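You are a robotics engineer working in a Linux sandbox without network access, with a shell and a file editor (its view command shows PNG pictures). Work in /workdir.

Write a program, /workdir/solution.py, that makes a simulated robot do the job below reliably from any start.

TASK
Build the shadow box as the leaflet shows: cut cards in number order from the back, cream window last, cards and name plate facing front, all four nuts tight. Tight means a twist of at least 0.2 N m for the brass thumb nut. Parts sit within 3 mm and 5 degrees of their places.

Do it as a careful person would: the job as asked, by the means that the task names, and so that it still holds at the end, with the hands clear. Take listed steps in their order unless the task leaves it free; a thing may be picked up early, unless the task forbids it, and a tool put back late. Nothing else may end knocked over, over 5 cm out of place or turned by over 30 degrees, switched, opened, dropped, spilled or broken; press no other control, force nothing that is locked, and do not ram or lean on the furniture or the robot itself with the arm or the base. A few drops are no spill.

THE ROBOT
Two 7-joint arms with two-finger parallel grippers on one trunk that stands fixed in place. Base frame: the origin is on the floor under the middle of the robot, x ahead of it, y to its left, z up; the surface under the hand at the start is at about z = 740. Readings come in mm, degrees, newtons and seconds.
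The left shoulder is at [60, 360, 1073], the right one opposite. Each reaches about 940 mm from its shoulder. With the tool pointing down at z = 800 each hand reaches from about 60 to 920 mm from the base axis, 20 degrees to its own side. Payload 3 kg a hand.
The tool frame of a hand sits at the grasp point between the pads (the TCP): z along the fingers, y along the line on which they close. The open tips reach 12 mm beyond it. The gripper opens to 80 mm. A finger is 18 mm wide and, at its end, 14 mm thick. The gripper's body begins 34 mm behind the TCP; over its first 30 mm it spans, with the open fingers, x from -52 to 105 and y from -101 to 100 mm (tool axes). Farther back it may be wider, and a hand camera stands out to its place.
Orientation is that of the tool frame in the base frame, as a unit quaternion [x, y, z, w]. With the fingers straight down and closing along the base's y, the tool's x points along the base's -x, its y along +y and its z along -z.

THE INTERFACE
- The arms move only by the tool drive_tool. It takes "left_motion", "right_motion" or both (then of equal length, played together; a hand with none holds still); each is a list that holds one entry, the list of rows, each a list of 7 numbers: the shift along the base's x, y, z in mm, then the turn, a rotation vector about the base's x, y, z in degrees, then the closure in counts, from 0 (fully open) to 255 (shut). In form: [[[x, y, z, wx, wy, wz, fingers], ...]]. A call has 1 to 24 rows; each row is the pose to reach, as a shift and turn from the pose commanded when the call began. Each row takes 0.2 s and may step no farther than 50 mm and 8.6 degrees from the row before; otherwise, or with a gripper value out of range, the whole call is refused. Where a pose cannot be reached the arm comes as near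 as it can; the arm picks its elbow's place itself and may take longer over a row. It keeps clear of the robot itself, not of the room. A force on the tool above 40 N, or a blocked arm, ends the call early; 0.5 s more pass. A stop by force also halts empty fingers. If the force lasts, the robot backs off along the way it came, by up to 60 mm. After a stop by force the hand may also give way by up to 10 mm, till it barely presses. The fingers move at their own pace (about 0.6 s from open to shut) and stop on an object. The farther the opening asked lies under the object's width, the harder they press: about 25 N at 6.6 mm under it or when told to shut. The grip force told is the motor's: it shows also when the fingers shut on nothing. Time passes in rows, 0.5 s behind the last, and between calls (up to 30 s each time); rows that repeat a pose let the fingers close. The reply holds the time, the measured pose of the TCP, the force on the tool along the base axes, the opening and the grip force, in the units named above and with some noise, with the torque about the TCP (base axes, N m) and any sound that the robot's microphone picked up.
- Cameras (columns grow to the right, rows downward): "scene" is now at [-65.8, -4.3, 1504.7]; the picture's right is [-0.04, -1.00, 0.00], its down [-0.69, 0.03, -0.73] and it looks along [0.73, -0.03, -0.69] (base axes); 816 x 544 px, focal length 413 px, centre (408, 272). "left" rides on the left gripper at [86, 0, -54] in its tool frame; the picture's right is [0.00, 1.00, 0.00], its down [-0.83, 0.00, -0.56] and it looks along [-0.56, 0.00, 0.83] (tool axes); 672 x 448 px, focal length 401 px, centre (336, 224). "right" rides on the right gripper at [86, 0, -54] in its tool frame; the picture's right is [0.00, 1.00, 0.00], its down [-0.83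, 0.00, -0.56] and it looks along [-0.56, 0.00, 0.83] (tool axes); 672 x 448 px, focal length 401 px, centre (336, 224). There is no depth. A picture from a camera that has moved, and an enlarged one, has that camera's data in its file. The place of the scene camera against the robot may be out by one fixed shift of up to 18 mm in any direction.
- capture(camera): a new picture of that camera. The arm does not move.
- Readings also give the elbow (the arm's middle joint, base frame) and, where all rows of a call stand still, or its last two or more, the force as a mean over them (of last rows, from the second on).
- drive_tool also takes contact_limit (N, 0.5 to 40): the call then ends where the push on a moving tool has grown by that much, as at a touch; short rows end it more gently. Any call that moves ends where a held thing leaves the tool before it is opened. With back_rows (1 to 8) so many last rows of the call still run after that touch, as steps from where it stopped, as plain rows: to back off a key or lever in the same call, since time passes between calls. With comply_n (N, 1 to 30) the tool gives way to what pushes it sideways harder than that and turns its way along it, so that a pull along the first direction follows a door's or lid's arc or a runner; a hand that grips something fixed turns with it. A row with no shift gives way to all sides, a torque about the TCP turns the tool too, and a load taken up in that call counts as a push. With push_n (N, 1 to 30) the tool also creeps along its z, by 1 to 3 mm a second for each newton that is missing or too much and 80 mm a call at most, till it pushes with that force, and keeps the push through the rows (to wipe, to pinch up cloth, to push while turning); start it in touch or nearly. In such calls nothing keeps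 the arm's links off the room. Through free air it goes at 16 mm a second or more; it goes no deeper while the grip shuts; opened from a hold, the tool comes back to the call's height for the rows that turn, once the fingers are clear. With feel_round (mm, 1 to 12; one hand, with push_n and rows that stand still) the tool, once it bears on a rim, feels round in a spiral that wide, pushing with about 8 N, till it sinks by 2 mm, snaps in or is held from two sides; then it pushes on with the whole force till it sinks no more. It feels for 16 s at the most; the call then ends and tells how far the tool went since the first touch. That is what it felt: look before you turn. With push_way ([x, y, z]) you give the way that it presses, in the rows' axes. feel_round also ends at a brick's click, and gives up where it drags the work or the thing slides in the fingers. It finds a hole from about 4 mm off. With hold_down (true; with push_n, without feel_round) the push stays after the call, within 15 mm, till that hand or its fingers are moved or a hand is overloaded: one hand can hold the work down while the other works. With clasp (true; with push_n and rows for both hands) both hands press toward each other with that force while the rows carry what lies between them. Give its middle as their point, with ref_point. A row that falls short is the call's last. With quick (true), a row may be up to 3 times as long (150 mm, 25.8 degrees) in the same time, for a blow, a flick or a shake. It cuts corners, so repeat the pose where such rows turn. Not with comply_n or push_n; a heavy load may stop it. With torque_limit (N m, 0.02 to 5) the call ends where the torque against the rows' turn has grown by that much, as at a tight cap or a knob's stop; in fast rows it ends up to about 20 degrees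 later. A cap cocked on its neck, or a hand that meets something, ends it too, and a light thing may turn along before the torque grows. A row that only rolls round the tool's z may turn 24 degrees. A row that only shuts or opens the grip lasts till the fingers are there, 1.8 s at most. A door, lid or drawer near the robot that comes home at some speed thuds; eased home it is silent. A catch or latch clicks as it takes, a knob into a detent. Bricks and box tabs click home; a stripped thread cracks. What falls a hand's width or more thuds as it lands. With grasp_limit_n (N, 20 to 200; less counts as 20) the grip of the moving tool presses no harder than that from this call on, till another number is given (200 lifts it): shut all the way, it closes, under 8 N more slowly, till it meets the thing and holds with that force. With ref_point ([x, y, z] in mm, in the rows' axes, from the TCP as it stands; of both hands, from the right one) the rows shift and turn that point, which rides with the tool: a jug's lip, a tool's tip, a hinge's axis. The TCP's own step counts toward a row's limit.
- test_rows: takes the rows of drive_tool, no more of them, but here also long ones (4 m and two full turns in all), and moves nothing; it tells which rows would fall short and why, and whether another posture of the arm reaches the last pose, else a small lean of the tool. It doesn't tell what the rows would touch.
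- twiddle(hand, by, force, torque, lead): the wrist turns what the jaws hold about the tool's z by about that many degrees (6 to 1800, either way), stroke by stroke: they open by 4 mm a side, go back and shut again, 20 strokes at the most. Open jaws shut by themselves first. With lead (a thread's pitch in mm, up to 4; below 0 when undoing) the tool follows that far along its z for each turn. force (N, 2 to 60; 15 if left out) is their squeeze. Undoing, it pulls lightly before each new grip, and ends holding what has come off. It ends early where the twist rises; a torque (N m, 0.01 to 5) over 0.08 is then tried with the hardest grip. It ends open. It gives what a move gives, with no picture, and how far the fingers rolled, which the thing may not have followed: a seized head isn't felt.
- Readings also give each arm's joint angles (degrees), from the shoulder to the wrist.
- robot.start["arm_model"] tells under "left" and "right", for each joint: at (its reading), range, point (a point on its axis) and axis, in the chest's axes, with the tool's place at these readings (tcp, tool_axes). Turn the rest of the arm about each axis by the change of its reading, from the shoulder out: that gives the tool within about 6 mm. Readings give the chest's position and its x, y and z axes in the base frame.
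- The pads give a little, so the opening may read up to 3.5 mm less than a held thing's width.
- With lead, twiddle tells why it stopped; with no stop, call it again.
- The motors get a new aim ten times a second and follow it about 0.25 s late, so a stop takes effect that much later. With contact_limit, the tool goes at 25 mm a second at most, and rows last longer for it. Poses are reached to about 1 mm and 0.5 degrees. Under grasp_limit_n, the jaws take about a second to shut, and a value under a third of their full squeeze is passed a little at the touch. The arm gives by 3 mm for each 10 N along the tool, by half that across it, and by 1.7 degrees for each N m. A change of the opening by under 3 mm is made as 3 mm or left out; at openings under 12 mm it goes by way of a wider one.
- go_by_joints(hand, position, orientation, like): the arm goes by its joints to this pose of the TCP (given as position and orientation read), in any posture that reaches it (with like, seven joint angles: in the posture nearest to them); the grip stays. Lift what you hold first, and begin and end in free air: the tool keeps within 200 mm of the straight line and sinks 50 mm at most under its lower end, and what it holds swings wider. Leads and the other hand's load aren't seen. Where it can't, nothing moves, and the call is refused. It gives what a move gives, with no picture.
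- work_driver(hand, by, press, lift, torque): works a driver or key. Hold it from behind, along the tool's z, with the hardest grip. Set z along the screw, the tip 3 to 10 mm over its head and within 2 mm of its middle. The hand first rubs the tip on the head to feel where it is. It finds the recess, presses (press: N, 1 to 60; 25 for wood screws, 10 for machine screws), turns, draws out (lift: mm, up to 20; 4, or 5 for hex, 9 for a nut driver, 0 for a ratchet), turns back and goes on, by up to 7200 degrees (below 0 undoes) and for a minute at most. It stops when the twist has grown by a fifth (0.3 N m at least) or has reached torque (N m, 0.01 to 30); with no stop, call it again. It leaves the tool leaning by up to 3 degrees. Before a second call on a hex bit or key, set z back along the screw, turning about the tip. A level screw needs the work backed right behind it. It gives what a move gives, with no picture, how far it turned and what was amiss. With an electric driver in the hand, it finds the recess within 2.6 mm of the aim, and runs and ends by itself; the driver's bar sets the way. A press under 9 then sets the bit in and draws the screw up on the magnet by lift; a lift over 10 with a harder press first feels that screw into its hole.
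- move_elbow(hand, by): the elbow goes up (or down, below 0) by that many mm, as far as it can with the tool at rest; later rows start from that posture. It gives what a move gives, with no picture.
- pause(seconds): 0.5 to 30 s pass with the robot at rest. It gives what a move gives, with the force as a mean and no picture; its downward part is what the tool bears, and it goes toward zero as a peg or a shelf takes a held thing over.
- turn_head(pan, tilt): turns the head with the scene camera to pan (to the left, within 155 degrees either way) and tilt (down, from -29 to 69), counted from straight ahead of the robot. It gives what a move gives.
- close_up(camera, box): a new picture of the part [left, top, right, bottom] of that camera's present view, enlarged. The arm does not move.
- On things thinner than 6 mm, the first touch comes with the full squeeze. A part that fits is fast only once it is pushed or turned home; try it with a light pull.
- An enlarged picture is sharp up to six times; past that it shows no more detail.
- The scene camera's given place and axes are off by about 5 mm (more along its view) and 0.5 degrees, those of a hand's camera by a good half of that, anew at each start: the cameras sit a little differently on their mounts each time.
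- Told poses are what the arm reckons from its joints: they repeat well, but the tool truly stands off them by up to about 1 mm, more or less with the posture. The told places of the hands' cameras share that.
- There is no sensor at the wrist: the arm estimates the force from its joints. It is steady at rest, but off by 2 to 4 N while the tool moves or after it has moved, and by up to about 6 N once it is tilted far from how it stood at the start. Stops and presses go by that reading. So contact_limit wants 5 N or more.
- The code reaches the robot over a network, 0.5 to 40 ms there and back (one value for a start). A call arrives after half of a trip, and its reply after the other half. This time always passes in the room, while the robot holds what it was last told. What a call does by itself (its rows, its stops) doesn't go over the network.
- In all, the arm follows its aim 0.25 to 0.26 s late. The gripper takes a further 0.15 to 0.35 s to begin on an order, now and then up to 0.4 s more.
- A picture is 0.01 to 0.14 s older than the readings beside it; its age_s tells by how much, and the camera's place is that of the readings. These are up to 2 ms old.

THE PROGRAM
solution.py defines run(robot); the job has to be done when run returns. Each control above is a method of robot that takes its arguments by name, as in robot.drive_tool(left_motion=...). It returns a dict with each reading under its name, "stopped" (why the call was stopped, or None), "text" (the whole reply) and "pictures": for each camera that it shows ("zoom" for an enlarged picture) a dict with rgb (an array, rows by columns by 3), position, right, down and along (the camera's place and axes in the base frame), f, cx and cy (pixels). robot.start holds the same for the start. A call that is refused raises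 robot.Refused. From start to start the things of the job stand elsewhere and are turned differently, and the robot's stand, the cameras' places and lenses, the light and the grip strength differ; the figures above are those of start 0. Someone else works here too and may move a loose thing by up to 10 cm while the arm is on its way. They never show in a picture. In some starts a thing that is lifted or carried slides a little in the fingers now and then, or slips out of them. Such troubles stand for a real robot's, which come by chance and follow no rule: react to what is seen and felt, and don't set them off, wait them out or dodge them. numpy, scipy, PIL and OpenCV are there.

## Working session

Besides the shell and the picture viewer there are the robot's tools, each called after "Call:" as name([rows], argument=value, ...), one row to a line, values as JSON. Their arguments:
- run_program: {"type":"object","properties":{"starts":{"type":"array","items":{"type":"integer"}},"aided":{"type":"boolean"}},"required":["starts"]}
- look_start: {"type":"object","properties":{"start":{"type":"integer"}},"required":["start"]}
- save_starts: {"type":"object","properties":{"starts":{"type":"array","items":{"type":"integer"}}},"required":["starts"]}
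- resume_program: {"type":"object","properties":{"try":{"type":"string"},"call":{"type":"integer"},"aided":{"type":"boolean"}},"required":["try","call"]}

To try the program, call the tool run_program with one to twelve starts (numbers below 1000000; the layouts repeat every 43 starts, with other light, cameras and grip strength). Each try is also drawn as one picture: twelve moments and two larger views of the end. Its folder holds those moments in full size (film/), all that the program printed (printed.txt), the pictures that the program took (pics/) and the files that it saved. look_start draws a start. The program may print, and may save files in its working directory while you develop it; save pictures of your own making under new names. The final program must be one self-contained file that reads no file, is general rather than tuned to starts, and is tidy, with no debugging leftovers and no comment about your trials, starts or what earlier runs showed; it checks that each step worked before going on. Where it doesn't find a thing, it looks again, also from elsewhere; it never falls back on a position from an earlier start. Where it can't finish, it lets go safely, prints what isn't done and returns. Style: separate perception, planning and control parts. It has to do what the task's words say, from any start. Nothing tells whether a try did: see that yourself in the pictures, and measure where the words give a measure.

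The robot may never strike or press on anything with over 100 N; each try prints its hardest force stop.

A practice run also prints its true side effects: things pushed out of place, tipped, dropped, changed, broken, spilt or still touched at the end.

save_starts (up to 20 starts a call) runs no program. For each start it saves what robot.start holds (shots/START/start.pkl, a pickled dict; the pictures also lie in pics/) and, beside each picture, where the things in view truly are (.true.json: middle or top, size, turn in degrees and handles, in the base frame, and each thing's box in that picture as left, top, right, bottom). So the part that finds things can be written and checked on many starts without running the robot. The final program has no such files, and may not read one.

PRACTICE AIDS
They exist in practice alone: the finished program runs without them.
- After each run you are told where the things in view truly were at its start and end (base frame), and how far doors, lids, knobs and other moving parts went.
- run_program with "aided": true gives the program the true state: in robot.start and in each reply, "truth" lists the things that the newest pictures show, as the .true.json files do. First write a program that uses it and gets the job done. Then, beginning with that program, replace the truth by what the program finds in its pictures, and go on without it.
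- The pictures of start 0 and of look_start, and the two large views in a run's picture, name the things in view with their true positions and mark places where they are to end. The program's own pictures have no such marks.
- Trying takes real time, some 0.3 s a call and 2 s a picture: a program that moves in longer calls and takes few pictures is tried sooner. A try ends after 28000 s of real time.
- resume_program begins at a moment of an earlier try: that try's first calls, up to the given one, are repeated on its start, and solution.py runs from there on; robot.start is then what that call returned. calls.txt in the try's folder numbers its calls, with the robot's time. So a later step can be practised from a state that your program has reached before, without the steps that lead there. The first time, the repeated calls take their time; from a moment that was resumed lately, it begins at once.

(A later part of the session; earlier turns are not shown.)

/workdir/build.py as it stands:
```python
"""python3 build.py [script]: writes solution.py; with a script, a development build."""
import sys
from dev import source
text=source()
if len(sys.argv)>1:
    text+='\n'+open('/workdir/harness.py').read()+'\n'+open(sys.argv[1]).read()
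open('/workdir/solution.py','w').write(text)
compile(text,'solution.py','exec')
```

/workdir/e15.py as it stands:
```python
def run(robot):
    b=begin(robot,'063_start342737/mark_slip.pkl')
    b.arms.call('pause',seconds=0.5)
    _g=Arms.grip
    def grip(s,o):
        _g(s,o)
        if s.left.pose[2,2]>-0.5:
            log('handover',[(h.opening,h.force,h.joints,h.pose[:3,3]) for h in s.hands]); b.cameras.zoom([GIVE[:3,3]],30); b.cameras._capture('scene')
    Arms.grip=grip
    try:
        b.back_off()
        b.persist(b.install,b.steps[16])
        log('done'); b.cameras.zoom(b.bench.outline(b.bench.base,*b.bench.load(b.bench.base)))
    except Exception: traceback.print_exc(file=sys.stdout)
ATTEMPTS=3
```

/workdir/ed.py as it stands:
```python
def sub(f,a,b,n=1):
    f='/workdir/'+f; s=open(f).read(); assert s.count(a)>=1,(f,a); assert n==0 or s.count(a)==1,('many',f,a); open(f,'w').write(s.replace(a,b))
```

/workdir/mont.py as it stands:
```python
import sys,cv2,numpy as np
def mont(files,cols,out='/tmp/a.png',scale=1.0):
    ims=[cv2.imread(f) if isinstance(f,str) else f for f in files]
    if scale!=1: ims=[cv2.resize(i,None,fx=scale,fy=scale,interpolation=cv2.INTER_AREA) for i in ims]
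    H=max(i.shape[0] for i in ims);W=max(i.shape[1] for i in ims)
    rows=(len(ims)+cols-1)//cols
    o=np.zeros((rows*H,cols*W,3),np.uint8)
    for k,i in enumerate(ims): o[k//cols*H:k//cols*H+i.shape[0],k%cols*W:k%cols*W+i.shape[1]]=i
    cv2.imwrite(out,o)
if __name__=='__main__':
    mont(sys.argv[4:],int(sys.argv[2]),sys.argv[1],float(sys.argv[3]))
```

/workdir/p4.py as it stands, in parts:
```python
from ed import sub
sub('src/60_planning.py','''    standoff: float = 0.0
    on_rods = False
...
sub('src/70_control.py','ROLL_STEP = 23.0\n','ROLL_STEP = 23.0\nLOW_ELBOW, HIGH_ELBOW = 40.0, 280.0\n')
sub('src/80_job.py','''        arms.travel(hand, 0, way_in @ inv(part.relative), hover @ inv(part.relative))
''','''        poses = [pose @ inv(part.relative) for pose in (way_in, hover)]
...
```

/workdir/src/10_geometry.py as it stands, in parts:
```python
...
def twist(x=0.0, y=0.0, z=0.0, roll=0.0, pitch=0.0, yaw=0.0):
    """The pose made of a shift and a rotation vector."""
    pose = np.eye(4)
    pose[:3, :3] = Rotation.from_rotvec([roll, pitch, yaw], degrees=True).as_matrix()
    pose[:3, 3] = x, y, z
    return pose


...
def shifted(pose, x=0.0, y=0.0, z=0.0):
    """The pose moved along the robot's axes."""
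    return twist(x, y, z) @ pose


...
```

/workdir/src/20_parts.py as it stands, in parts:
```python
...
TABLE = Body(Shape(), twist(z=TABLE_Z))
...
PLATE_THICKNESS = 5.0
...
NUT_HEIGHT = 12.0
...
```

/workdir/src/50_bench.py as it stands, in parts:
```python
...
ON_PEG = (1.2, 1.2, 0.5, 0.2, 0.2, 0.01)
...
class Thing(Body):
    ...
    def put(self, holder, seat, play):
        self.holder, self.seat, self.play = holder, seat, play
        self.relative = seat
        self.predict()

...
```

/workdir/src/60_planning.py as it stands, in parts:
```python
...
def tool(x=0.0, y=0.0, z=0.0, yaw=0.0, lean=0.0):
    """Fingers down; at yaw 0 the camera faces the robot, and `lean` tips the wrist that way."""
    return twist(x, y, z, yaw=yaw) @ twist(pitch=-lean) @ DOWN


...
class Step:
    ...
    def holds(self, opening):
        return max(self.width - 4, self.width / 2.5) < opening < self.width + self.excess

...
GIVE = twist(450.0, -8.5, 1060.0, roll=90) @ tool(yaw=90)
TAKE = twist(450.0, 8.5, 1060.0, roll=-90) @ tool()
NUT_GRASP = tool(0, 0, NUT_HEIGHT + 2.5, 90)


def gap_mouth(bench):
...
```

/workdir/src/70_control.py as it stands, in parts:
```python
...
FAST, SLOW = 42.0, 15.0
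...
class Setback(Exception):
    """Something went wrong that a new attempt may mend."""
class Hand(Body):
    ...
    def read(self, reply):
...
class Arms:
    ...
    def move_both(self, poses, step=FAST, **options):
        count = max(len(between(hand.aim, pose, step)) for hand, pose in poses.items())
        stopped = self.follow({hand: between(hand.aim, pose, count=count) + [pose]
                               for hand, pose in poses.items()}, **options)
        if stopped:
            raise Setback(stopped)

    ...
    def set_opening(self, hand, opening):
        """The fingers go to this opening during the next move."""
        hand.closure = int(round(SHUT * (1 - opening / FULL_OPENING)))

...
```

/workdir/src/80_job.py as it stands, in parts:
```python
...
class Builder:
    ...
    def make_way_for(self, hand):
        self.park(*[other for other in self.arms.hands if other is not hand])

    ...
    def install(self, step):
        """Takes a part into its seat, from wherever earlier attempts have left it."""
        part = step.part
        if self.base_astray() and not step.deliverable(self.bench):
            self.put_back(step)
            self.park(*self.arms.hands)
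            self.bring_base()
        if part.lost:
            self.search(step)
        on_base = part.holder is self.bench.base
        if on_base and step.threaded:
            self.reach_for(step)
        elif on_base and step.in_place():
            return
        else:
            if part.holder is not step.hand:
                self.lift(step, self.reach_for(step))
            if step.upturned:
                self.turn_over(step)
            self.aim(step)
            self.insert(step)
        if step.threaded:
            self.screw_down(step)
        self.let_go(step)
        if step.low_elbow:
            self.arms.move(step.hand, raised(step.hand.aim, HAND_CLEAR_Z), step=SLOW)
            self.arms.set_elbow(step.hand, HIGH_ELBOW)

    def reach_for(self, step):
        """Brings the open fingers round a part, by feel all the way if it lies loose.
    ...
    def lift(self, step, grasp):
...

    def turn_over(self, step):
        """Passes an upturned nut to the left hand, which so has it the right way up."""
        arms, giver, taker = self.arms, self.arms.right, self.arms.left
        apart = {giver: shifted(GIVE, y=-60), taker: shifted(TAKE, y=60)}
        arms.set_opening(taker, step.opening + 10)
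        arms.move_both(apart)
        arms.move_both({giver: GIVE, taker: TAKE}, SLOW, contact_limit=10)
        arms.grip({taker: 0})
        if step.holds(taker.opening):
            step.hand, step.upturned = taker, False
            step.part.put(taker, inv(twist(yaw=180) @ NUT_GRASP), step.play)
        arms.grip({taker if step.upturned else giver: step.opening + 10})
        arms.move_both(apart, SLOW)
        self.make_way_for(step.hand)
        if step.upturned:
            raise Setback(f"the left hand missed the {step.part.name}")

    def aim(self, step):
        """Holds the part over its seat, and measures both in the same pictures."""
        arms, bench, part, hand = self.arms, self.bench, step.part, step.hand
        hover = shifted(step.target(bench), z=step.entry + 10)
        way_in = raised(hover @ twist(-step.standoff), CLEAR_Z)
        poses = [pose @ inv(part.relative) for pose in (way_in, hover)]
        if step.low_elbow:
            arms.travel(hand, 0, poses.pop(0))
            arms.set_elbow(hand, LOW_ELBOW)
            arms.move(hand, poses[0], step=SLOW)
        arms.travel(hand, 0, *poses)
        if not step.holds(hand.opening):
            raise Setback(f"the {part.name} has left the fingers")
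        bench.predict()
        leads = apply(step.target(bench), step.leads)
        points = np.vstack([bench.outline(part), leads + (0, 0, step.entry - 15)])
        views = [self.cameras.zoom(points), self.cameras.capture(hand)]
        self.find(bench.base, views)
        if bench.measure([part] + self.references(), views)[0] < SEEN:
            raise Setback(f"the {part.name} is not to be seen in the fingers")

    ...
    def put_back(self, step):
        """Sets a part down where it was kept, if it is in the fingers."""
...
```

Call:
resume_program(try="063_start342737", call=431)

```text
start 342737: the program ran to its end; ended at 1080 s after 79 calls; force stops 0; side effects: none; picture: runs/064_start342737/film.png
truly, at the start (base frame, mm): shadow box base middle [627.0, -109.0, 814.0], turned 0.0 degrees; grooved side middle [665.0, 72.0, 808.0], turned 90.0 degrees; grooved side middle [665.0, -469.0, 814.0], turned -90.0 degrees; blue cut card middle [737.0, 187.0, 807.0], turned -90.0 degrees; yellow cut card middle [572.0, 187.0, 807.0], turned -90.0 degrees; purple cut card middle [667.0, 187.0, 807.0], turned -90.0 degrees; teal cut card middle [785.0, 187.0, 807.0], turned -90.0 degrees; beige cut card middle [620.0, 187.0, 807.0], turned -90.0 degrees; brown cut card middle [714.0, 187.0, 807.0], turned -90.0 degrees; red cut card middle [549.0, 187.0, 807.0], turned -90.0 degrees; white cut card middle [643.0, 187.0, 807.0], turned -90.0 degrees; pink cut card middle [761.0, 187.0, 807.0], turned -90.0 degrees; green cut card middle [596.0, 187.0, 808.0], turned -90.0 degrees; cream window card middle [690.0, 187.0, 808.0], turned -90.0 degrees; clear top plate middle [713.0, -338.0, 784.0], turned -90.0 degrees; brass name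 plate middle [560.0, -338.0, 769.0], turned -90.0 degrees
truly, at the end (base frame, mm): shadow box base middle [480.0, -87.0, 814.0], turned -89.0 degrees; grooved side middle [488.0, -3.0, 818.0], turned 91.0 degrees; grooved side middle [489.0, -171.0, 818.0], turned -89.0 degrees; blue cut card middle [543.0, -87.0, 817.0], turned -89.0 degrees; yellow cut card middle [532.0, -87.0, 817.0], turned -89.0 degrees; purple cut card middle [521.0, -87.0, 817.0], turned -89.0 degrees; teal cut card middle [510.0, -87.0, 817.0], turned -89.0 degrees; beige cut card middle [499.0, -87.0, 817.0], turned -89.0 degrees; brown cut card middle [488.0, -88.0, 817.0], turned -89.0 degrees; red cut card middle [477.0, -88.0, 817.0], turned -89.0 degrees; white cut card middle [466.0, -88.0, 817.0], turned -89.0 degrees; pink cut card middle [455.0, -88.0, 817.0], turned -89.0 degrees; green cut card middle [444.0, -88.0, 817.0], turned -89.0 degrees; cream window card middle [433.0, -88.0, 817.0], turned -89.0 degrees; clear top plate middle [489.0, -87.0, 888.0], turned -89.0 degrees; brass name plate middle [404.0, -87.0, 766.0], turned -89.0 degrees
77.2, -84.7, 88.6, -208.6] [372.9, 270.1, 1099.0] [550.1, -176.8, 893.9]
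[494 t=1066] POSTURE drive_tool left [1.4, 84.7, 87.7, 77.2, -84.7, 88.6, -208.6] [372.9, 270.1, 1099.0] [550.0, -176.8, 893.7]
[494 t=1066] cinch at [ 550.  -176.8  893.7] roll -208.6
[495 t=1067] POSTURE drive_tool left [1.4, 84.7, 87.7, 77.2, -84.7, 88.6, -208.6] [372.9, 270.1, 1099.0] [550.0, -176.8, 893.7]
[496 t=1068] POSTURE drive_tool left [1.4, 84.7, 87.7, 77.2, -84.7, 88.6, -208.6] [372.9, 270.1, 1099.0] [549.9, -176.7, 893.7]
[497 t=1070] POSTURE drive_tool left [1.4, 84.7, 87.7, 77.2, -84.7, 88.6, -208.6] [372.9, 270.1, 1099.0] [549.9, -176.7, 893.7]
[498 t=1070] POSTURE drive_tool left [1.4, 84.7, 87.7, 77.2, -84.7, 88.6, -208.6] [372.9, 270.1, 1099.0] [550.0, -176.7, 893.7]
[498 t=1070] cinch at [ 550.  -176.7  893.7] roll -208.6
[499 t=1071] POSTURE drive_tool left [1.4, 84.7, 87.7, 77.2, -84.7, 88.6, -208.6] [372.9, 270.1, 1099.0] [549.9, -176.7, 893.7]
[500 t=1072] POSTURE drive_tool left [1.4, 84.7, 87.7, 77.2, -84.7, 88.6, -208.7] [372.9, 270.1, 1099.0] [549.9, -176.7, 893.7]
[501 t=1073] POSTURE drive_tool left [1.3, 84.7, 87.7, 77.2, -84.7, 88.6, -208.7] [372.9, 270.1, 1099.0] [549.9, -176.7, 893.7]
[502 t=1074] POSTURE drive_tool left [1.3, 84.7, 87.7, 77.2, -84.7, 88.6, -208.7] [372.9, 270.1, 1099.0] [549.9, -176.7, 893.7]
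[502 t=1074] cinch at [ 549.9 -176.7  893.7] roll -208.7
[503 t=1075] POSTURE drive_tool left [1.4, 84.7, 87.7, 77.2, -84.7, 88.6, -208.7] [372.9, 270.1, 1099.0] [549.9, -176.7, 893.7]
[504 t=1075] track base (12, 5) ['0504_scene'] 0.86 [487.26 -86.99   0.55] moved [-0.73  2.3   0.78] 0.8s
[505 t=1076] POSTURE drive_tool left [1.3, 84.7, 87.7, 77.2, -84.7, 88.6, -208.7] [372.9, 270.1, 1099.0] [549.9, -176.7, 893.7]
[506 t=1077] POSTURE drive_tool left [1.3, 84.7, 87.7, 77.2, -84.7, 88.6, -208.7] [372.9, 270.1, 1099.0] [549.9, -176.7, 893.7]
[507 t=1078] POSTURE drive_tool left [1.8, 87.0, 96.1, 76.3, -88.8, 96.3, -208.7] [372.1, 267.9, 1098.0] [549.3, -175.9, 938.2]
[509 t=1078] track base () ['0508_scene', '0509_left'] 0.78 [487.9  -86.57   0.45] moved [ 0.65  0.41 -0.1 ] 1.0s
[509 t=1078] measure ['0508_scene', '0509_left'] sway [-0.02  0.21  0.17] [ 0.63 -0.11  0.01]
       nut 2 0.94 [ 0.07  0.44 -0.38 -0.02  0.11  0.01]
       base 0.92 [-0.21  0.03  0.    0.    0.    0.17]
       left side 0.89 [ 0.69 -0.39 -0.32 -0.04 -0.28  0.  ]
       right side 0.97 [ 0.1   0.07  0.   -0.12 -0.07  0.04]
[509 t=1078] MARK install16
[509 t=1078] done
```

```bash
cd /workdir && grep -v "^       " runs/064_start342737/printed.txt | cut -c1-260 | head -70; ls runs/064_start342737/pics | tail -24
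```

```text
[432 t=814] SETBACK None
[437 t=818] ===== install16 nut 2
[448 t=839] measure ['0439_scene', '0441_right', '0443_right', '0445_right', '0447_right'] sway [-0.07  0.21 -0.29] [-0.13  0.34  0.2 ]
[448 t=839] _adopt nut 2 base [ 548.84 -176.72  884.26    1.08   -0.13   -0.09] support 0.29 best 0.27 -> 0.27
[448 t=839] _adopt nut 2 table [ 645.2  -313.04  755.69   -0.      0.06   -0.  ] support 0.76 best 0.27 -> 0.76
[448 t=839] _adopt nut 2 table [ 640.52 -311.22  742.1     0.      0.      0.  ] support 0.00 best 0.76 -> 0.76
[448 t=839] _adopt nut 2 table [ 717.44 -223.79  879.94    0.     -0.01   -0.  ] support 0.39 best 0.76 -> 0.76
[450 t=852] feel limit 8 left 0.4 force [-1.4  0.1 -1.2] at [ 645.6 -313.3  818.1]
[452 t=852] track tray () ['0451_scene', '0452_right'] 0.93 [ 713.49 -338.33    0.07] moved [ 0.34 -0.79 -0.04] 0.6s
[452 t=852] measure ['0451_scene', '0452_right'] sway [-0.1  -0.07 -0.8 ] [-0.48  0.01 -0.04]
[453 t=856] feel limit 8 left 0.5 force [-0.2  0.8 -3.1] at [ 645.5 -313.4  772.7]
[456 t=858] grip [(24.3, 34.4)]
[462 t=870] grip [(24.6, 33.5)]
[462 t=870] handover [(24.6, array([ 3.5, -0.3,  0.1]), array([ 43.1,  -1.7, -19.9, 144.9, 108.6,  76.1, -56. ]), array([ 449.5,    8.4, 1060.5])), (24.3, array([-2.7,  0.1, -2.6]), array([  -2.4,   -1.8,   25.3,  145. ,  109.3,   77. , -145.3]), array([ 449.7
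[466 t=872] handover [(24.6, array([ 4. , -1. , -0.1]), array([ 43.1,  -1.7, -19.9, 144.9, 108.6,  76. , -56. ]), array([ 449.5,    8.4, 1060.4])), (48.3, array([-3.5, -0.1, -2.7]), array([  -2.4,   -1.6,   25.2,  144.7,  108.7,   77.3, -145.1]), array([ 449.8
[474 t=886] track base () ['0473_scene', '0474_left'] 0.76 [486.91 -88.1    0.04] moved [-0.23  0.54  0.13] 0.8s
[474 t=886] measure ['0473_scene', '0474_left'] sway [-0.13  0.22 -0.04] [-0.31 -0.39 -0.03]
[476 t=889] feel limit 7 left 0.3 force [ 1.4 -3.1 -0.1] at [ 549.2 -175.8  904.1]
[477 t=890] STOPPED drive_tool stopped in row 2 (left hand): the force on the tool changed by as much as was asked; the commanded pose now li [549.2, -175.8, 898.9] [380.2, -500.6, 1000.7]
[478 t=890] feel limit 5.0 left 2.1 force [ 0.6 -0.2  3.3] at [ 549.2 -175.8  898.9]
[480 t=892] grip [(24.6, 34.1)]
[481 t=955] twiddle ['fingers rolled: 1050.0', 'strokes: 7']
[481 t=955] twiddle (np.float64(2589.186946667214), 38) (1050.0, None) force [ 2.2 -1.3  0.2] at [ 549.  -176.5  895.8] roll -177.2
[483 t=1019] twiddle ['fingers rolled: 920.0', 'strokes: 6']
[483 t=1019] twiddle (np.float64(1539.1869466672142), 38) (920.0, None) force [ 2.4 -0.4 -1. ] at [ 549.2 -177.1  895.1] roll -194.4
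[485 t=1054] STOPPED twiddle the twist at the wrist rose to the torque asked for [549.5, -176.4, 892.7] [380.2, -500.6, 1000.7]
[485 t=1054] twiddle ['fingers rolled: 184.0', 'strokes: 4', 'stopped: the twist at the wrist rose to the torque asked for']
[485 t=1054] twiddle (np.float64(619.1869466672142), 38) (184.0, 'the twist at the wrist rose to the torque asked for') force [ 2.5 -0.6 -2.2] at [ 549.5 -176.4  892.7] roll -35.1
[490 t=1061] cinch at [ 549.8 -176.3  894. ] roll -152.9
[492 t=1064] POSTURE drive_tool left [1.2, 84.8, 87.7, 77.4, -84.8, 88.5, -208.6] [373.1, 270.9, 1098.1] [550.1, -176.0, 892.5]
[493 t=1066] POSTURE drive_tool left [1.4, 84.7, 87.7, 77.2, -84.7, 88.6, -208.6] [372.9, 270.1, 1099.0] [550.1, -176.8, 893.9]
[494 t=1066] POSTURE drive_tool left [1.4, 84.7, 87.7, 77.2, -84.7, 88.6, -208.6] [372.9, 270.1, 1099.0] [550.0, -176.8, 893.7]
[494 t=1066] cinch at [ 550.  -176.8  893.7] roll -208.6
[495 t=1067] POSTURE drive_tool left [1.4, 84.7, 87.7, 77.2, -84.7, 88.6, -208.6] [372.9, 270.1, 1099.0] [550.0, -176.8, 893.7]
[496 t=1068] POSTURE drive_tool left [1.4, 84.7, 87.7, 77.2, -84.7, 88.6, -208.6] [372.9, 270.1, 1099.0] [549.9, -176.7, 893.7]
[497 t=1070] POSTURE drive_tool left [1.4, 84.7, 87.7, 77.2, -84.7, 88.6, -208.6] [372.9, 270.1, 1099.0] [549.9, -176.7, 893.7]
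[498 t=1070] POSTURE drive_tool left [1.4, 84.7, 87.7, 77.2, -84.7, 88.6, -208.6] [372.9, 270.1, 1099.0] [550.0, -176.7, 893.7]
[498 t=1070] cinch at [ 550.  -176.7  893.7] roll -208.6
[499 t=1071] POSTURE drive_tool left [1.4, 84.7, 87.7, 77.2, -84.7, 88.6, -208.6] [372.9, 270.1, 1099.0] [549.9, -176.7, 893.7]
[500 t=1072] POSTURE drive_tool left [1.4, 84.7, 87.7, 77.2, -84.7, 88.6, -208.7] [372.9, 270.1, 1099.0] [549.9, -176.7, 893.7]
[501 t=1073] POSTURE drive_tool left [1.3, 84.7, 87.7, 77.2, -84.7, 88.6, -208.7] [372.9, 270.1, 1099.0] [549.9, -176.7, 893.7]
[502 t=1074] POSTURE drive_tool left [1.3, 84.7, 87.7, 77.2, -84.7, 88.6, -208.7] [372.9, 270.1, 1099.0] [549.9, -176.7, 893.7]
[502 t=1074] cinch at [ 549.9 -176.7  893.7] roll -208.7
[503 t=1075] POSTURE drive_tool left [1.4, 84.7, 87.7, 77.2, -84.7, 88.6, -208.7] [372.9, 270.1, 1099.0] [549.9, -176.7, 893.7]
[504 t=1075] track base (12, 5) ['0504_scene'] 0.86 [487.26 -86.99   0.55] moved [-0.73  2.3   0.78] 0.8s
[505 t=1076] POSTURE drive_tool left [1.3, 84.7, 87.7, 77.2, -84.7, 88.6, -208.7] [372.9, 270.1, 1099.0] [549.9, -176.7, 893.7]
[506 t=1077] POSTURE drive_tool left [1.3, 84.7, 87.7, 77.2, -84.7, 88.6, -208.7] [372.9, 270.1, 1099.0] [549.9, -176.7, 893.7]
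[507 t=1078] POSTURE drive_tool left [1.8, 87.0, 96.1, 76.3, -88.8, 96.3, -208.7] [372.1, 267.9, 1098.0] [549.3, -175.9, 938.2]
[509 t=1078] track base () ['0508_scene', '0509_left'] 0.78 [487.9  -86.57   0.45] moved [ 0.65  0.41 -0.1 ] 1.0s
[509 t=1078] measure ['0508_scene', '0509_left'] sway [-0.02  0.21  0.17] [ 0.63 -0.11  0.01]
[509 t=1078] MARK install16
[509 t=1078] done
497_zoom.json
497_zoom.png
498_right.json
498_right.png
510_zoom.json
510_zoom.png
511_scene.json
511_scene.png
514_zoom.json
514_zoom.png
515_scene.json
515_scene.png
520_zoom.json
520_zoom.png
521_left.json
521_left.png
554_zoom.json
554_zoom.png
558_zoom.json
558_zoom.png
559_left.json
559_left.png
560_zoom.json
560_zoom.png
```

```bash
cd /workdir && for d in runs/063_* runs/050_*; do echo $d $(grep -h "cinch at" $d/printed.txt | awk '{printf "%d\n",$NF}' | sort -n | uniq -c | tr -s ' \n' ' '); done
cat > ed1.py <<'E'
from ed import sub
sub('src/80_job.py','''                self.turn_over(step)
''','''                self.turn_over(step)
                self.lift(step, self.reach_for(step))
''')
s=open('src/80_job.py').read()
a=s.index('    def turn_over'); b=s.index('    def aim(self')
s=s[:a]+'''    def turn_over(self, step):
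        """Passes an upturned nut to the left hand, which sets it down the right way up."""
        arms, nut, giver, taker = self.arms, step.part, self.arms.right, self.arms.left
        apart = {giver: shifted(GIVE, y=-60), taker: shifted(TAKE, y=60)}
        arms.set_opening(taker, step.opening + 10)
        arms.move_both(apart)
        arms.move_both({giver: GIVE, taker: TAKE}, SLOW, contact_limit=10)
        arms.grip({taker: 0})
        if step.holds(taker.opening):
            step.hand, step.upturned = taker, False
            nut.put(taker, inv(twist(yaw=180) @ NUT_GRASP), step.play)
            nut.store = TABLE, inv(TABLE.pose) @ self.bench.top_plate.pose @ NUT_REST, ON_PEG
        arms.grip({taker if step.upturned else giver: step.opening + 10})
        arms.move_both(apart, SLOW)
        self.make_way_for(step.hand)
        if step.upturned:
            raise Setback(f"the left hand missed the {nut.name}")
        self.put_back(step)

'''+s[b:]
open('src/80_job.py','w').write(s)
sub('src/60_planning.py','''NUT_GRASP = tool(0, 0, NUT_HEIGHT + 2.5, 90)
''','''NUT_GRASP = tool(0, 0, NUT_HEIGHT + 2.5, 90)
NUT_REST = twist(0.0, 52.0, PLATE_THICKNESS)
''')
E
python3 ed1.py; python3 build.py e15.py; python3 mont.py /tmp/m.png 2 0.8 runs/064_start342737/pics/510_zoom.png runs/064_start342737/pics/511_scene.png runs/064_start342737/pics/521_left.png runs/064_start342737/pics/560_zoom.png
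```

```text
runs/063_start203511 1 84 1 89 1 90 6 91 3 92
runs/063_start207899 1 81 1 84 1 88 1 90 4 91 4 92
runs/063_start253175
runs/063_start266005 3 89 7 91 13 92 1 93
runs/063_start342737 1 89 2 91 2 92
runs/063_start838933 1 83 1 86 1 87 6 91 3 92
runs/050_start201229
runs/050_start40
runs/050_start41
runs/050_start42
runs/050_start594419
runs/050_start769762
```

View /tmp/m.png

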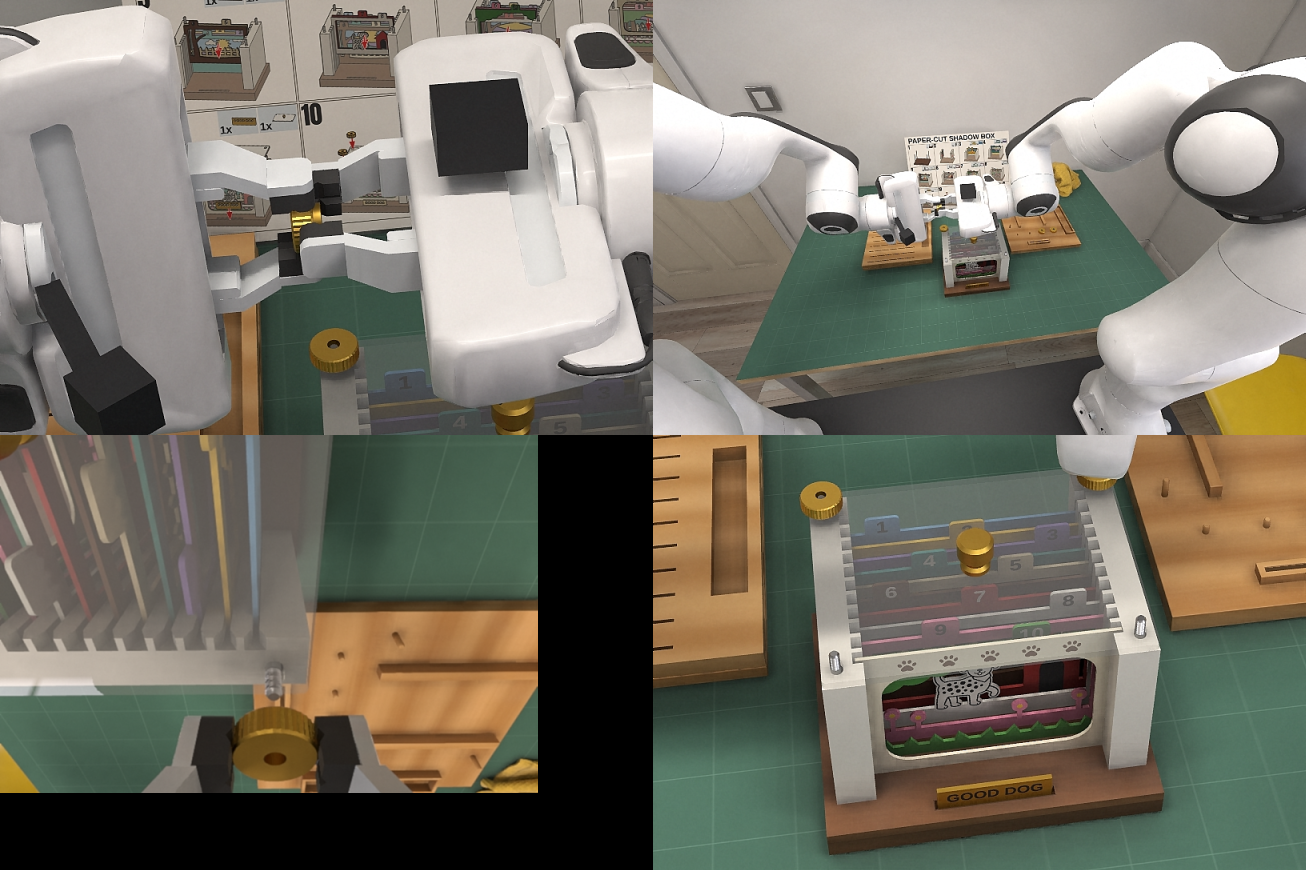

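Call:
resume_program(try="063_start342737", call=431)

```text
start 342737: the program ran to its end; ended at 1122 s after 99 calls; force stops 0; side effects: none; picture: runs/065_start342737/film.png
truly, at the start (base frame, mm): shadow box base middle [627.0, -109.0, 814.0], turned 0.0 degrees; grooved side middle [665.0, 72.0, 808.0], turned 90.0 degrees; grooved side middle [665.0, -469.0, 814.0], turned -90.0 degrees; blue cut card middle [737.0, 187.0, 807.0], turned -90.0 degrees; yellow cut card middle [572.0, 187.0, 807.0], turned -90.0 degrees; purple cut card middle [667.0, 187.0, 807.0], turned -90.0 degrees; teal cut card middle [785.0, 187.0, 807.0], turned -90.0 degrees; beige cut card middle [620.0, 187.0, 807.0], turned -90.0 degrees; brown cut card middle [714.0, 187.0, 807.0], turned -90.0 degrees; red cut card middle [549.0, 187.0, 807.0], turned -90.0 degrees; white cut card middle [643.0, 187.0, 807.0], turned -90.0 degrees; pink cut card middle [761.0, 187.0, 807.0], turned -90.0 degrees; green cut card middle [596.0, 187.0, 808.0], turned -90.0 degrees; cream window card middle [690.0, 187.0, 808.0], turned -90.0 degrees; clear top plate middle [713.0, -338.0, 784.0], turned -90.0 degrees; brass name plate middle [560.0, -338.0, 769.0], turned -90.0 degrees
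truly, at the end (base frame, mm): shadow box base middle [481.0, -89.0, 814.0], turned -90.0 degrees; grooved side middle [489.0, -5.0, 818.0], turned 90.0 degrees; grooved side middle [488.0, -173.0, 818.0], turned -90.0 degrees; blue cut card middle [543.0, -90.0, 817.0], turned -90.0 degrees; yellow cut card middle [532.0, -90.0, 817.0], turned -90.0 degrees; purple cut card middle [521.0, -90.0, 817.0], turned -90.0 degrees; teal cut card middle [510.0, -89.0, 817.0], turned -90.0 degrees; beige cut card middle [499.0, -89.0, 817.0], turned -90.0 degrees; brown cut card middle [488.0, -90.0, 817.0], turned -90.0 degrees; red cut card middle [477.0, -90.0, 817.0], turned -90.0 degrees; white cut card middle [466.0, -90.0, 817.0], turned -90.0 degrees; pink cut card middle [455.0, -90.0, 817.0], turned -90.0 degrees; green cut card middle [444.0, -90.0, 817.0], turned -90.0 degrees; cream window card middle [433.0, -90.0, 817.0], turned -90.0 degrees; clear top plate middle [489.0, -89.0, 888.0], turned -90.0 degrees; brass name plate middle [404.0, -88.0, 766.0], turned -90.0 degrees
way [0.03 0.15 0.05] [0.29 0.08 0.36]
       nut 2 0.98 [-0.29 -0.    0.05  0.07  0.14 -0.  ]
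       base 0.88 [-0.23  0.02  0.    0.    0.    0.03]
       left side 0.92 [-0.35 -0.25  0.36 -0.13  0.05 -0.01]
       right side 0.97 [-0.5   0.2  -0.43  0.01  0.06  0.08]
[492 t=911] feel limit 7 left 0.0 force [-0.4 -0.7 -1.2] at [ 549.3 -175.8  904.5]
[493 t=912] STOPPED drive_tool stopped in row 2 (right hand): the force on the tool changed by as much as was asked; the commanded pose now l [380.0, 500.0, 1000.1] [549.3, -175.7, 898.9]
[494 t=913] STOPPED drive_tool stopped in row 1 (right hand): the force on the tool changed by as much as was asked; the commanded pose now l [380.0, 500.0, 1000.1] [549.3, -175.7, 898.9]
[494 t=913] feel limit 5.0 left 1.4 force [-0.7  0.4 -1.9] at [ 549.3 -175.7  898.9]
[496 t=915] grip [(24.6, 33.9)]
[497 t=978] twiddle ['fingers rolled: 1070.0', 'strokes: 7']
[497 t=978] twiddle (np.float64(2361.948806150913), 38) (1070.0, None) force [-0.1 -1.1 -1.2] at [ 549.4 -176.   896.4] roll 100.5
[499 t=1041] twiddle ['fingers rolled: 900.0', 'strokes: 6']
[499 t=1041] twiddle (np.float64(1291.9488061509128), 38) (900.0, None) force [-1.  -0.5 -2.4] at [ 549.3 -176.5  894.1] roll 100.8
[501 t=1075] STOPPED twiddle the twist at the wrist rose to the torque asked for [380.0, 500.0, 1000.1] [549.6, -175.8, 892.3]
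[501 t=1075] twiddle ['fingers rolled: 184.0', 'strokes: 4', 'stopped: the twist at the wrist rose to the torque asked for']
[501 t=1075] twiddle (400, 38) (184.0, 'the twist at the wrist rose to the torque asked for') force [-1.  -1.  -3.4] at [ 549.6 -175.8  892.3] roll -60.6
[506 t=1083] cinch at [ 549.8 -176.1  893.2] roll 87.6
[510 t=1091] cinch at [ 549.4 -175.4  893.4] roll 92.0
[514 t=1099] cinch at [ 550.3 -175.8  893.2] roll 91.8
[518 t=1106] cinch at [ 549.8 -175.9  893.6] roll 92.1
[522 t=1115] cinch at [ 549.6 -175.9  893.5] roll 92.0
[524 t=1116] track base (12, 5) ['0524_scene'] 0.89 [486.79 -89.08  -0.24] moved [-0.56  0.15 -0.16] 0.8s
[529 t=1120] track base () ['0528_scene', '0529_right'] 0.77 [487.72 -89.11  -0.23] moved [ 0.94 -0.03  0.02] 1.4s
[529 t=1120] measure ['0528_scene', '0529_right'] sway [0.08 0.24 0.07] [0.73 0.1  0.41]
       nut 2 0.91 [-0.04 -0.06  0.12  0.04  0.02  0.01]
       base 0.87 [ 0.07  0.01  0.    0.    0.   -0.04]
       left side 0.92 [ 0.22  0.16 -0.14  0.08 -0.04  0.01]
       right side 0.94 [-0.03  0.04  0.04  0.02  0.03  0.02]
[529 t=1120] MARK install16
[529 t=1120] done
```

```bash
cd /workdir && cp -r src src_old7 && for f in runs/*/printed.txt; do n=$(grep -c "held thing left the tool;" $f); if [ $n -gt 0 ]; then echo "== $f"; awk '/=====/{s=$0} /STOPPED.*held thing left the tool;/{print s; print substr($0,1,20), substr($0,length($0)-48)} /^Trying again.*held thing left the tool;/&&!s{print "plain"}' $f | cut -c1-100 | head -4; fi; done 2>/dev/null | head -120
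```

```text
== runs/006_start0/printed.txt
== runs/032_start4/printed.txt
== runs/042_start74/printed.txt
[41 t=93] ===== install0 left side
[53 t=112] STOPPED d  one [380.1, 499.5, 999.3] [641.1, -52.2, 1014.7]
== runs/043_start74/printed.txt
[174 t=284] ===== install15 nut 1
[186 t=300] STOPPED   one [379.6, 500.9, 999.5] [658.0, -292.2, 926.1]
== runs/047_start74/printed.txt
[41 t=93] ===== install0 left side
[52 t=111] STOPPED d  one [379.4, 499.8, 999.8] [715.1, -28.0, 1016.1]
[41 t=93] ===== install0 left side
[54 t=112] STOPPED d  one [379.5, 500.0, 999.8] [715.1, -28.0, 1016.0]
== runs/048_start165/printed.txt
[185 t=306] ===== install15 nut 1
[194 t=319] STOPPED  one [379.9, 499.9, 1000.4] [659.7, -221.9, 797.2]
== runs/049_start165/printed.txt
[138 t=247] ===== install14 top plate
[173 t=314] STOPPED  one [380.3, 499.9, 1000.3] [745.3, -287.3, 820.5]
== runs/050_start594419/printed.txt
plain
== runs/052_start0/printed.txt
[120 t=194] ===== fetch15 nut 1
[130 t=208] STOPPED   one [379.1, 500.3, 999.9] [659.0, -171.8, 922.0]
== runs/053_start100/printed.txt
[134 t=224] ===== install4 purple card 3
[144 t=237] STOPPED  one [714.8, 174.8, 1022.9] [379.7, -499.4, 999.6]
== runs/053_start46/printed.txt
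[141 t=231] ===== install4 purple card 3
[150 t=243] STOPPED  one [698.7, 131.1, 888.5] [379.6, -500.0, 1000.2]
== runs/063_start253175/printed.txt
[300 t=472] ===== install11 green card 10
[311 t=487] STOPPED  one [578.0, 76.0, 1024.0] [379.7, -499.9, 1000.0]
== runs/063_start342737/printed.txt
[420 t=799] ===== install16 nut 2
[430 t=813] STOPPED  one [380.3, 499.6, 1000.4] [608.9, -318.8, 925.4]
== runs/063_start838933/printed.txt
[366 t=558] ===== install13 name plate
[376 t=575] STOPPED  one [379.9, 500.2, 1000.0] [652.2, -339.2, 807.2]
```

```bash
cd /workdir && cat e10.py e12.py; cat resume.txt; tail -32 runs/063_start253175/printed.txt | cut -c1-200
```

```text
ATTEMPTS=4
exec(open('/workdir/e12.py').read().split('def run(')[0])
def run(robot):
    x,y,_=robot.start['right_position']; f=robot.start['pictures']['scene']['f'] if 'scene' in robot.start.get('pictures',{}) else 0
    name=open('/workdir/resume.txt').read().strip()
    b=begin(robot,name); first=int(name.split('lost')[1].split('_')[0])
    try: drop_cards(b,np.random.default_rng(1),first,15,190,0.9)
    except Exception: traceback.print_exc(file=sys.stdout)
ATTEMPTS=4
def drop_cards(b,rng,first,low=15,high=200,share=1.0):
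    out=[]; plan={}
    _l=Builder.lift
    def lift(self,step,grasp):
        i=self.steps.index(step)
        if i in plan:
            d=plan.pop(i); P.drop=step.hand.name,d,step.width; log('will drop',step.part.name,'after',round(d))
        return _l(self,step,grasp)
    Builder.lift=lift
    _s=Builder.search
    def search(self,step):
        word=step.part.name.split()[0]
        t=[t for t in P.capture(camera='scene').get('truth',[]) if word in t['name']]
        t=(t[0]['centre'],t[0]['yaw'],t[0]['tilt']) if t else None
        mark(f'lost{self.steps.index(step)}_{P.count}')
        try: _s(self,step)
        finally:
            p=step.part
            out.append(f'   {P.count} {word} truth {t} found {None if p.lost else (apply(p.pose,(0,0,55.3)).round(),round(heading(p.pose)),round(tilt(p.pose)),getattr(p.holder,"name","table"))}'); log('RESULT',out[-1])
    Builder.search=search
    for i in range(first,13):
        step=b.steps[i]; d=None
        if not step.part.lost and rng.random()<share: plan[i]=d=rng.uniform(low,high)
        try: b.persist(b.install,step); out.append(f'{step.part.name} drop {d and round(d)} ok')
        except Setback as s:
            out.append(f'{step.part.name} drop {d and round(d)} FAILED {s}'); mark(f'fail{i}'); b.back_off(); b.put_back(step); b.park(*b.arms.hands)
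            b.cameras.zoom(b.bench.outline(b.bench.rack),30)
            if sum('FAILED' in x for x in out)>=3: break
        P.drop=None
    print(*out,sep='\n')
def run(robot):
    b=begin(robot)
    try:
        b.persist(b.survey); b.persist(b.bring_base)
        for s in b.steps[:2]: b.persist(b.install,s)
        drop_cards(b,seeded(robot),2,15,190,0.8)
    except Exception: traceback.print_exc(file=sys.stdout)
056_start3/mark_lost6_330.pkl
       right side 0.98 [-0.1   0.1  -0.09  0.02  0.02 -0.03]
[300 t=472] MARK install10
[300 t=472] ===== install11 green card 10
[303 t=476] track rack () ['0302_scene', '0303_left'] 0.98 [704.8  184.26  -1.86] moved [ 0.12  0.54 -0.01] 0.1s
[303 t=476] measure ['0302_scene', '0303_left'] sway [-0.12  0.03  0.19] [ 0.24 -0.16  0.37]
       green card 10 0.97 [ 0.41 -0.03 -0.01 -0.01 -0.1  -0.04]
       rack 0.98 [ 0.26 -0.06  0.    0.    0.   -0.01]
[305 t=480] feel limit 8 left -0.0 force [0.9 0.6 1.1] at [631.9 160.4 864.4]
[308 t=482] grip [(1.2, 31.0)]
[311 t=487] STOPPED drive_tool stopped in row 4 (left hand): the held thing left the tool; the commanded pose is now the measured one [578.0, 76.0, 1024.0] [379.7, -499.9, 1000.0]
[311 t=487] drive_tool ['heard: thud', 'stopped in row 4 (left hand): the held thing left the tool; the commanded pose is now the measured one']
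Trying again: stopped in row 4 (left hand): the held thing left the tool; the commanded pose is now the measured one.
[311 t=487] SETBACK stopped in row 4 (left hand): the held thing left the tool; the commanded pose is now the measured one
[328 t=514] measure ['0318_scene', '0320_left', '0322_left', '0324_left', '0326_left'] sway [ 0.06 -0.    0.7 ] [-0.1  -0.22  0.95]
       base 0.96 [ 0.48 -0.38  0.    0.    0.    0.01]
       rack 0.95 [-0.27 -0.25  0.    0.    0.   -0.  ]
       tray 0.93 [ 0.15 -0.51  0.    0.    0.    0.02]
       cream window 0.94 [-0.24  0.06  0.52  0.    0.21  0.15]
[328 t=514] _adopt green card 10 rack [497.32 136.17 745.22  -1.27  73.62   0.04] support 0.85 best 0.00 -> 0.85
[328 t=514] _adopt green card 10 rack [501.73 136.27 746.39  -1.22  73.    -0.  ] support 0.52 best 0.85 -> 0.85
[328 t=514] _adopt green card 10 rack [506.4  136.35 747.87  -1.34  73.11  -0.07] support 0.52 best 0.85 -> 0.85
[328 t=514] _adopt green card 10 rack [494.57 136.17 744.96  -1.18  73.95  -0.01] support 0.53 best 0.85 -> 0.85
Trying again: the fingers cannot get at the green card 10.
[328 t=514] SETBACK the fingers cannot get at the green card 10
Trying again: the fingers cannot get at the green card 10.
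[331 t=528] SETBACK the fingers cannot get at the green card 10
Trying again: the fingers cannot get at the green card 10.
[334 t=530] SETBACK the fingers cannot get at the green card 10
Trying again: the fingers cannot get at the green card 10.
[337 t=532] SETBACK the fingers cannot get at the green card 10
[340 t=533] GAVE UP the fingers cannot get at the green card 10
[341 t=533] SETBACK the fingers cannot get at the green card 10
```

```bash
cd /workdir && for f in runs/05[3-8]*/printed.txt; do echo "== $f"; grep -E "^   [0-9]+ .*truth|drop .* (ok|FAILED)" $f | sed 's/array//; s/np.float64//g' | cut -c1-170; done | head -120
```

```text
== runs/053_start100/printed.txt
== runs/053_start130/printed.txt
== runs/053_start46/printed.txt
== runs/053_start769762/printed.txt
== runs/054_start100/printed.txt
   160 purple truth ([729.0, 168.0, 819.0], -90.0, 17) found (([520., -88., 829.]), 0, 1, 'base')
   184 purple truth ([729.0, 168.0, 819.0], -90.0, 17) found (([712., 166., 832.]), 3, 14, 'table')
   208 purple truth ([729.0, 168.0, 819.0], -90.0, 17) found (([520., -88., 830.]), 0, 1, 'base')
   240 purple truth ([729.0, 168.0, 819.0], -90.0, 17) found (([521., -87., 829.]), 1, 1, 'base')
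purple card 3 drop None FAILED the fingers missed the purple card 3
   292 teal truth ([757.0, 169.0, 819.0], -92.0, 17) found (([510., -90., 841.]), 1, 2, 'base')
   324 teal truth ([757.0, 169.0, 819.0], -92.0, 17) found (([512., -88., 830.]), 0, 3, 'base')
   349 teal truth ([757.0, 169.0, 819.0], -92.0, 17) found (([511., -89., 830.]), 0, 3, 'base')
teal card 4 drop 191 FAILED the teal card 4 is not in its place
   385 beige truth ([635.0, 201.0, 821.0], -92.0, 9) found (([501., -88., 855.]), 1, 0, 'base')
   417 beige truth ([635.0, 201.0, 821.0], -92.0, 9) found (([498., -88., 857.]), 1, 0, 'base')
   449 beige truth ([635.0, 201.0, 821.0], -92.0, 9) found (([497., -88., 859.]), 1, 1, 'base')
beige card 5 drop 191 FAILED the fingers missed the beige card 5
== runs/055_start16/printed.txt
   115 blue truth ([739.0, 187.0, 807.0], -90.0, 3) found (([737., 187., 807.]), 0, 2, 'rack')
blue card 1 drop 20 ok
   163 yellow truth ([556.0, 220.0, 819.0], -90.0, 17) found (([557., 221., 819.]), 0, 17, 'table')
yellow card 2 drop 160 ok
   213 purple truth ([680.0, 194.0, 819.0], -90.0, 17) found (([680., 194., 820.]), 0, 17, 'table')
purple card 3 drop 98 ok
   264 teal truth ([694.0, 136.0, 820.0], -90.0, 13) found (([694., 136., 820.]), 0, 13, 'table')
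teal card 4 drop 189 ok
   314 beige truth ([604.0, 198.0, 819.0], -90.0, 17) found (([604., 198., 820.]), 0, 17, 'table')
beige card 5 drop 70 ok
   364 brown truth ([742.0, 223.0, 815.0], -90.0, 29) found (([742., 223., 814.]), 0, 30, 'table')
   389 brown truth ([733.0, 227.0, 805.0], -87.0, 47) found (([733., 227., 805.]), 3, 47, 'table')
brown card 6 drop 168 FAILED the fingers cannot get at the brown card 6
   423 red truth ([547.0, 212.0, 816.0], -90.0, 7) found (([547., 212., 817.]), 0, 5, 'table')
   452 red truth ([479.0, -90.0, 895.0], -92.0, 31) found (([479., -90., 895.]), -2, 31, 'table')
red card 7 drop 142 FAILED the red card 7 is not in its place
white card 8 drop None FAILED the white card 8 does not go in
== runs/055_start27/printed.txt
blue card 1 drop None ok
   140 yellow truth ([555.0, 211.0, 819.0], -90.0, 17) found (([555., 211., 819.]), 0, 17, 'table')
yellow card 2 drop 129 ok
   189 purple truth ([680.0, 195.0, 819.0], -90.0, 16) found (([680., 195., 820.]), 0, 17, 'table')
purple card 3 drop 31 ok
   251 teal truth ([769.0, 194.0, 818.0], -90.0, 14) found (([769., 194., 818.]), 0, 14, 'table')
teal card 4 drop 32 ok
   300 beige truth ([635.0, 209.0, 819.0], -92.0, 17) found (([634., 209., 819.]), -2, 18, 'table')
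beige card 5 drop 106 ok
   351 brown truth ([714.0, 188.0, 808.0], -90.0, 2) found (([714., 187., 807.]), 0, 2, 'rack')
brown card 6 drop 99 ok
   399 red truth ([576.0, 226.0, 813.0], -90.0, 31) found (([576., 226., 814.]), 0, 31, 'table')
   434 red truth ([516.0, 226.0, 757.0], -103.0, 73) found (([515., 226., 758.]), -12, 73, 'table')
red card 7 drop 167 FAILED the fingers cannot get at the red card 7
   465 white truth ([642.0, 188.0, 807.0], -90.0, 0) found (([644., 187., 807.]), 0, 2, 'rack')
white card 8 drop 26 ok
pink card 9 drop None ok
   534 green truth ([648.0, 221.0, 767.0], -86.0, 90) found (([648., 221., 767.]), 115, 90, 'table')
green card 10 drop 135 FAILED the fingers cannot get at the green card 10
   572 cream truth ([693.0, 191.0, 821.0], -90.0, 0) found (([693., 191., 820.]), 0, 0, 'table')
   607 cream truth ([752.0, 192.0, 767.0], -90.0, 90) found (([752., 192., 768.]), 172, 90, 'table')
cream window drop 35 FAILED the fingers cannot get at the cream window
== runs/055_start3/printed.txt
blue card 1 drop None ok
   137 yellow truth ([656.0, 216.0, 819.0], -90.0, 17) found (([656., 216., 819.]), 0, 17, 'table')
yellow card 2 drop 156 ok
   186 purple truth ([765.0, 189.0, 814.0], -90.0, 6) found (([764., 190., 815.]), 1, 6, 'table')
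purple card 3 drop 76 FAILED the fingers cannot get at the purple card 3
   234 teal truth ([804.0, 196.0, 819.0], -93.0, 16) found (([804., 197., 819.]), -4, 16, 'table')
teal card 4 drop 72 ok
   283 beige truth ([639.0, 198.0, 819.0], -93.0, 17) found (([639., 198., 819.]), -3, 17, 'table')
beige card 5 drop 95 ok
   333 brown truth ([734.0, 213.0, 818.0], -93.0, 16) found (([734., 213., 818.]), -3, 16, 'table')
brown card 6 drop 132 FAILED the brown card 6 does not go in
   408 red truth ([613.0, 203.0, 815.0], -93.0, 29) found (([613., 203., 815.]), -3, 29, 'table')
   433 red truth ([603.0, 204.0, 811.0], -93.0, 38) found (([603., 204., 811.]), -3, 38, 'table')
   460 red truth ([547.0, 206.0, 760.0], -86.0, 73) found (([547., 206., 760.]), -3, 73, 'table')
red card 7 drop 105 FAILED the fingers cannot get at the red card 7
== runs/055_start35/printed.txt
blue card 1 drop None ok
   136 yellow truth ([555.0, 166.0, 819.0], -90.0, 17) found (([556., 166., 820.]), 0, 17, 'table')
yellow card 2 drop 129 ok
purple card 3 drop None ok
   206 teal truth ([768.0, 162.0, 819.0], -90.0, 17) found (([768., 163., 819.]), 0, 17, 'table')
teal card 4 drop 114 ok
beige card 5 drop None ok
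   277 brown truth ([697.0, 168.0, 819.0], -90.0, 16) found (([697., 168., 820.]), 0, 16, 'table')
brown card 6 drop 158 ok
red card 7 drop None ok
   347 white truth ([669.0, 147.0, 816.0], -91.0, 27) found (([668., 147., 816.]), 0, 26, 'table')
   375 white truth ([658.0, 143.0, 808.0], -94.0, 42) found (([657., 143., 808.]), -4, 42, 'table')
white card 8 drop 48 FAILED the fingers cannot get at the white card 8
   406 pink truth ([724.0, 177.0, 811.0], -91.0, 37) found (([724., 177., 811.]), -1, 38, 'table')
pink card 9 drop 154 FAILED the fingers met something at the pink card 9
green card 10 drop None ok
cream window drop None ok
== runs/056_start16/printed.txt
   115 blue truth ([733.0, 187.0, 807.0], -90.0, 3) found (([733., 187., 807.]), 0, 3, 'rack')
blue card 1 drop 20 ok
   174 yellow truth ([587.0, 216.0, 820.0], -90.0, 15) found (([587., 216., 820.]), 0, 15, 'rack')
yellow card 2 drop 160 ok
   223 purple truth ([650.0, 203.0, 819.0], -89.0, 16) found (([649., 203., 820.]), 1, 17, 'rack')
   251 purple truth ([523.0, -90.0, 817.0], -90.0, 0) found (([523., -90., 817.]), 0, 0, 'base')
purple card 3 drop 98 ok
   281 teal truth ([718.0, 168.0, 819.0], -94.0, 19) found (([718., 168., 818.]), -4, 20, 'rack')
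teal card 4 drop 189 FAILED the teal card 4 is not in its place
   337 beige truth ([635.0, 215.0, 820.0], -91.0, 15) found (([635., 215., 820.]), -1, 15, 'rack')
beige card 5 drop 70 ok
brown card 6 drop 168 FAILED another card leaned against the brown card 6
   436 red truth ([487.0, 224.0, 755.0], -89.0, 105) found None
   460 red truth ([487.0, 224.0, 755.0], -89.0, 105) found None
   484 red truth ([487.0, 224.0, 755.0], -89.0, 105) found None
red card 7 drop 142 FAILED the red card 7 is nowhere that the fingers could take it from
== runs/056_start27/printed.txt
blue card 1 drop None ok
   143 yellow truth ([570.0, 203.0, 815.0], -90.0, 6) found (([571., 203., 815.]), 0, 6, 'rack')
yellow card 2 drop 129 ok
   192 purple truth ([680.0, 193.0, 819.0], -90.0, 16) found (([680., 193., 819.]), 0, 16, 'rack')
purple card 3 drop 31 ok
   242 teal truth ([769.0, 196.0, 819.0], -90.0, 16) found (([769., 196., 818.]), 0, 17, 'rack')
teal card 4 drop 32 ok
   291 beige truth ([604.0, 204.0, 819.0], -90.0, 16) found (([604., 204., 820.]), 0, 16, 'rack')
beige card 5 drop 106 ok
```

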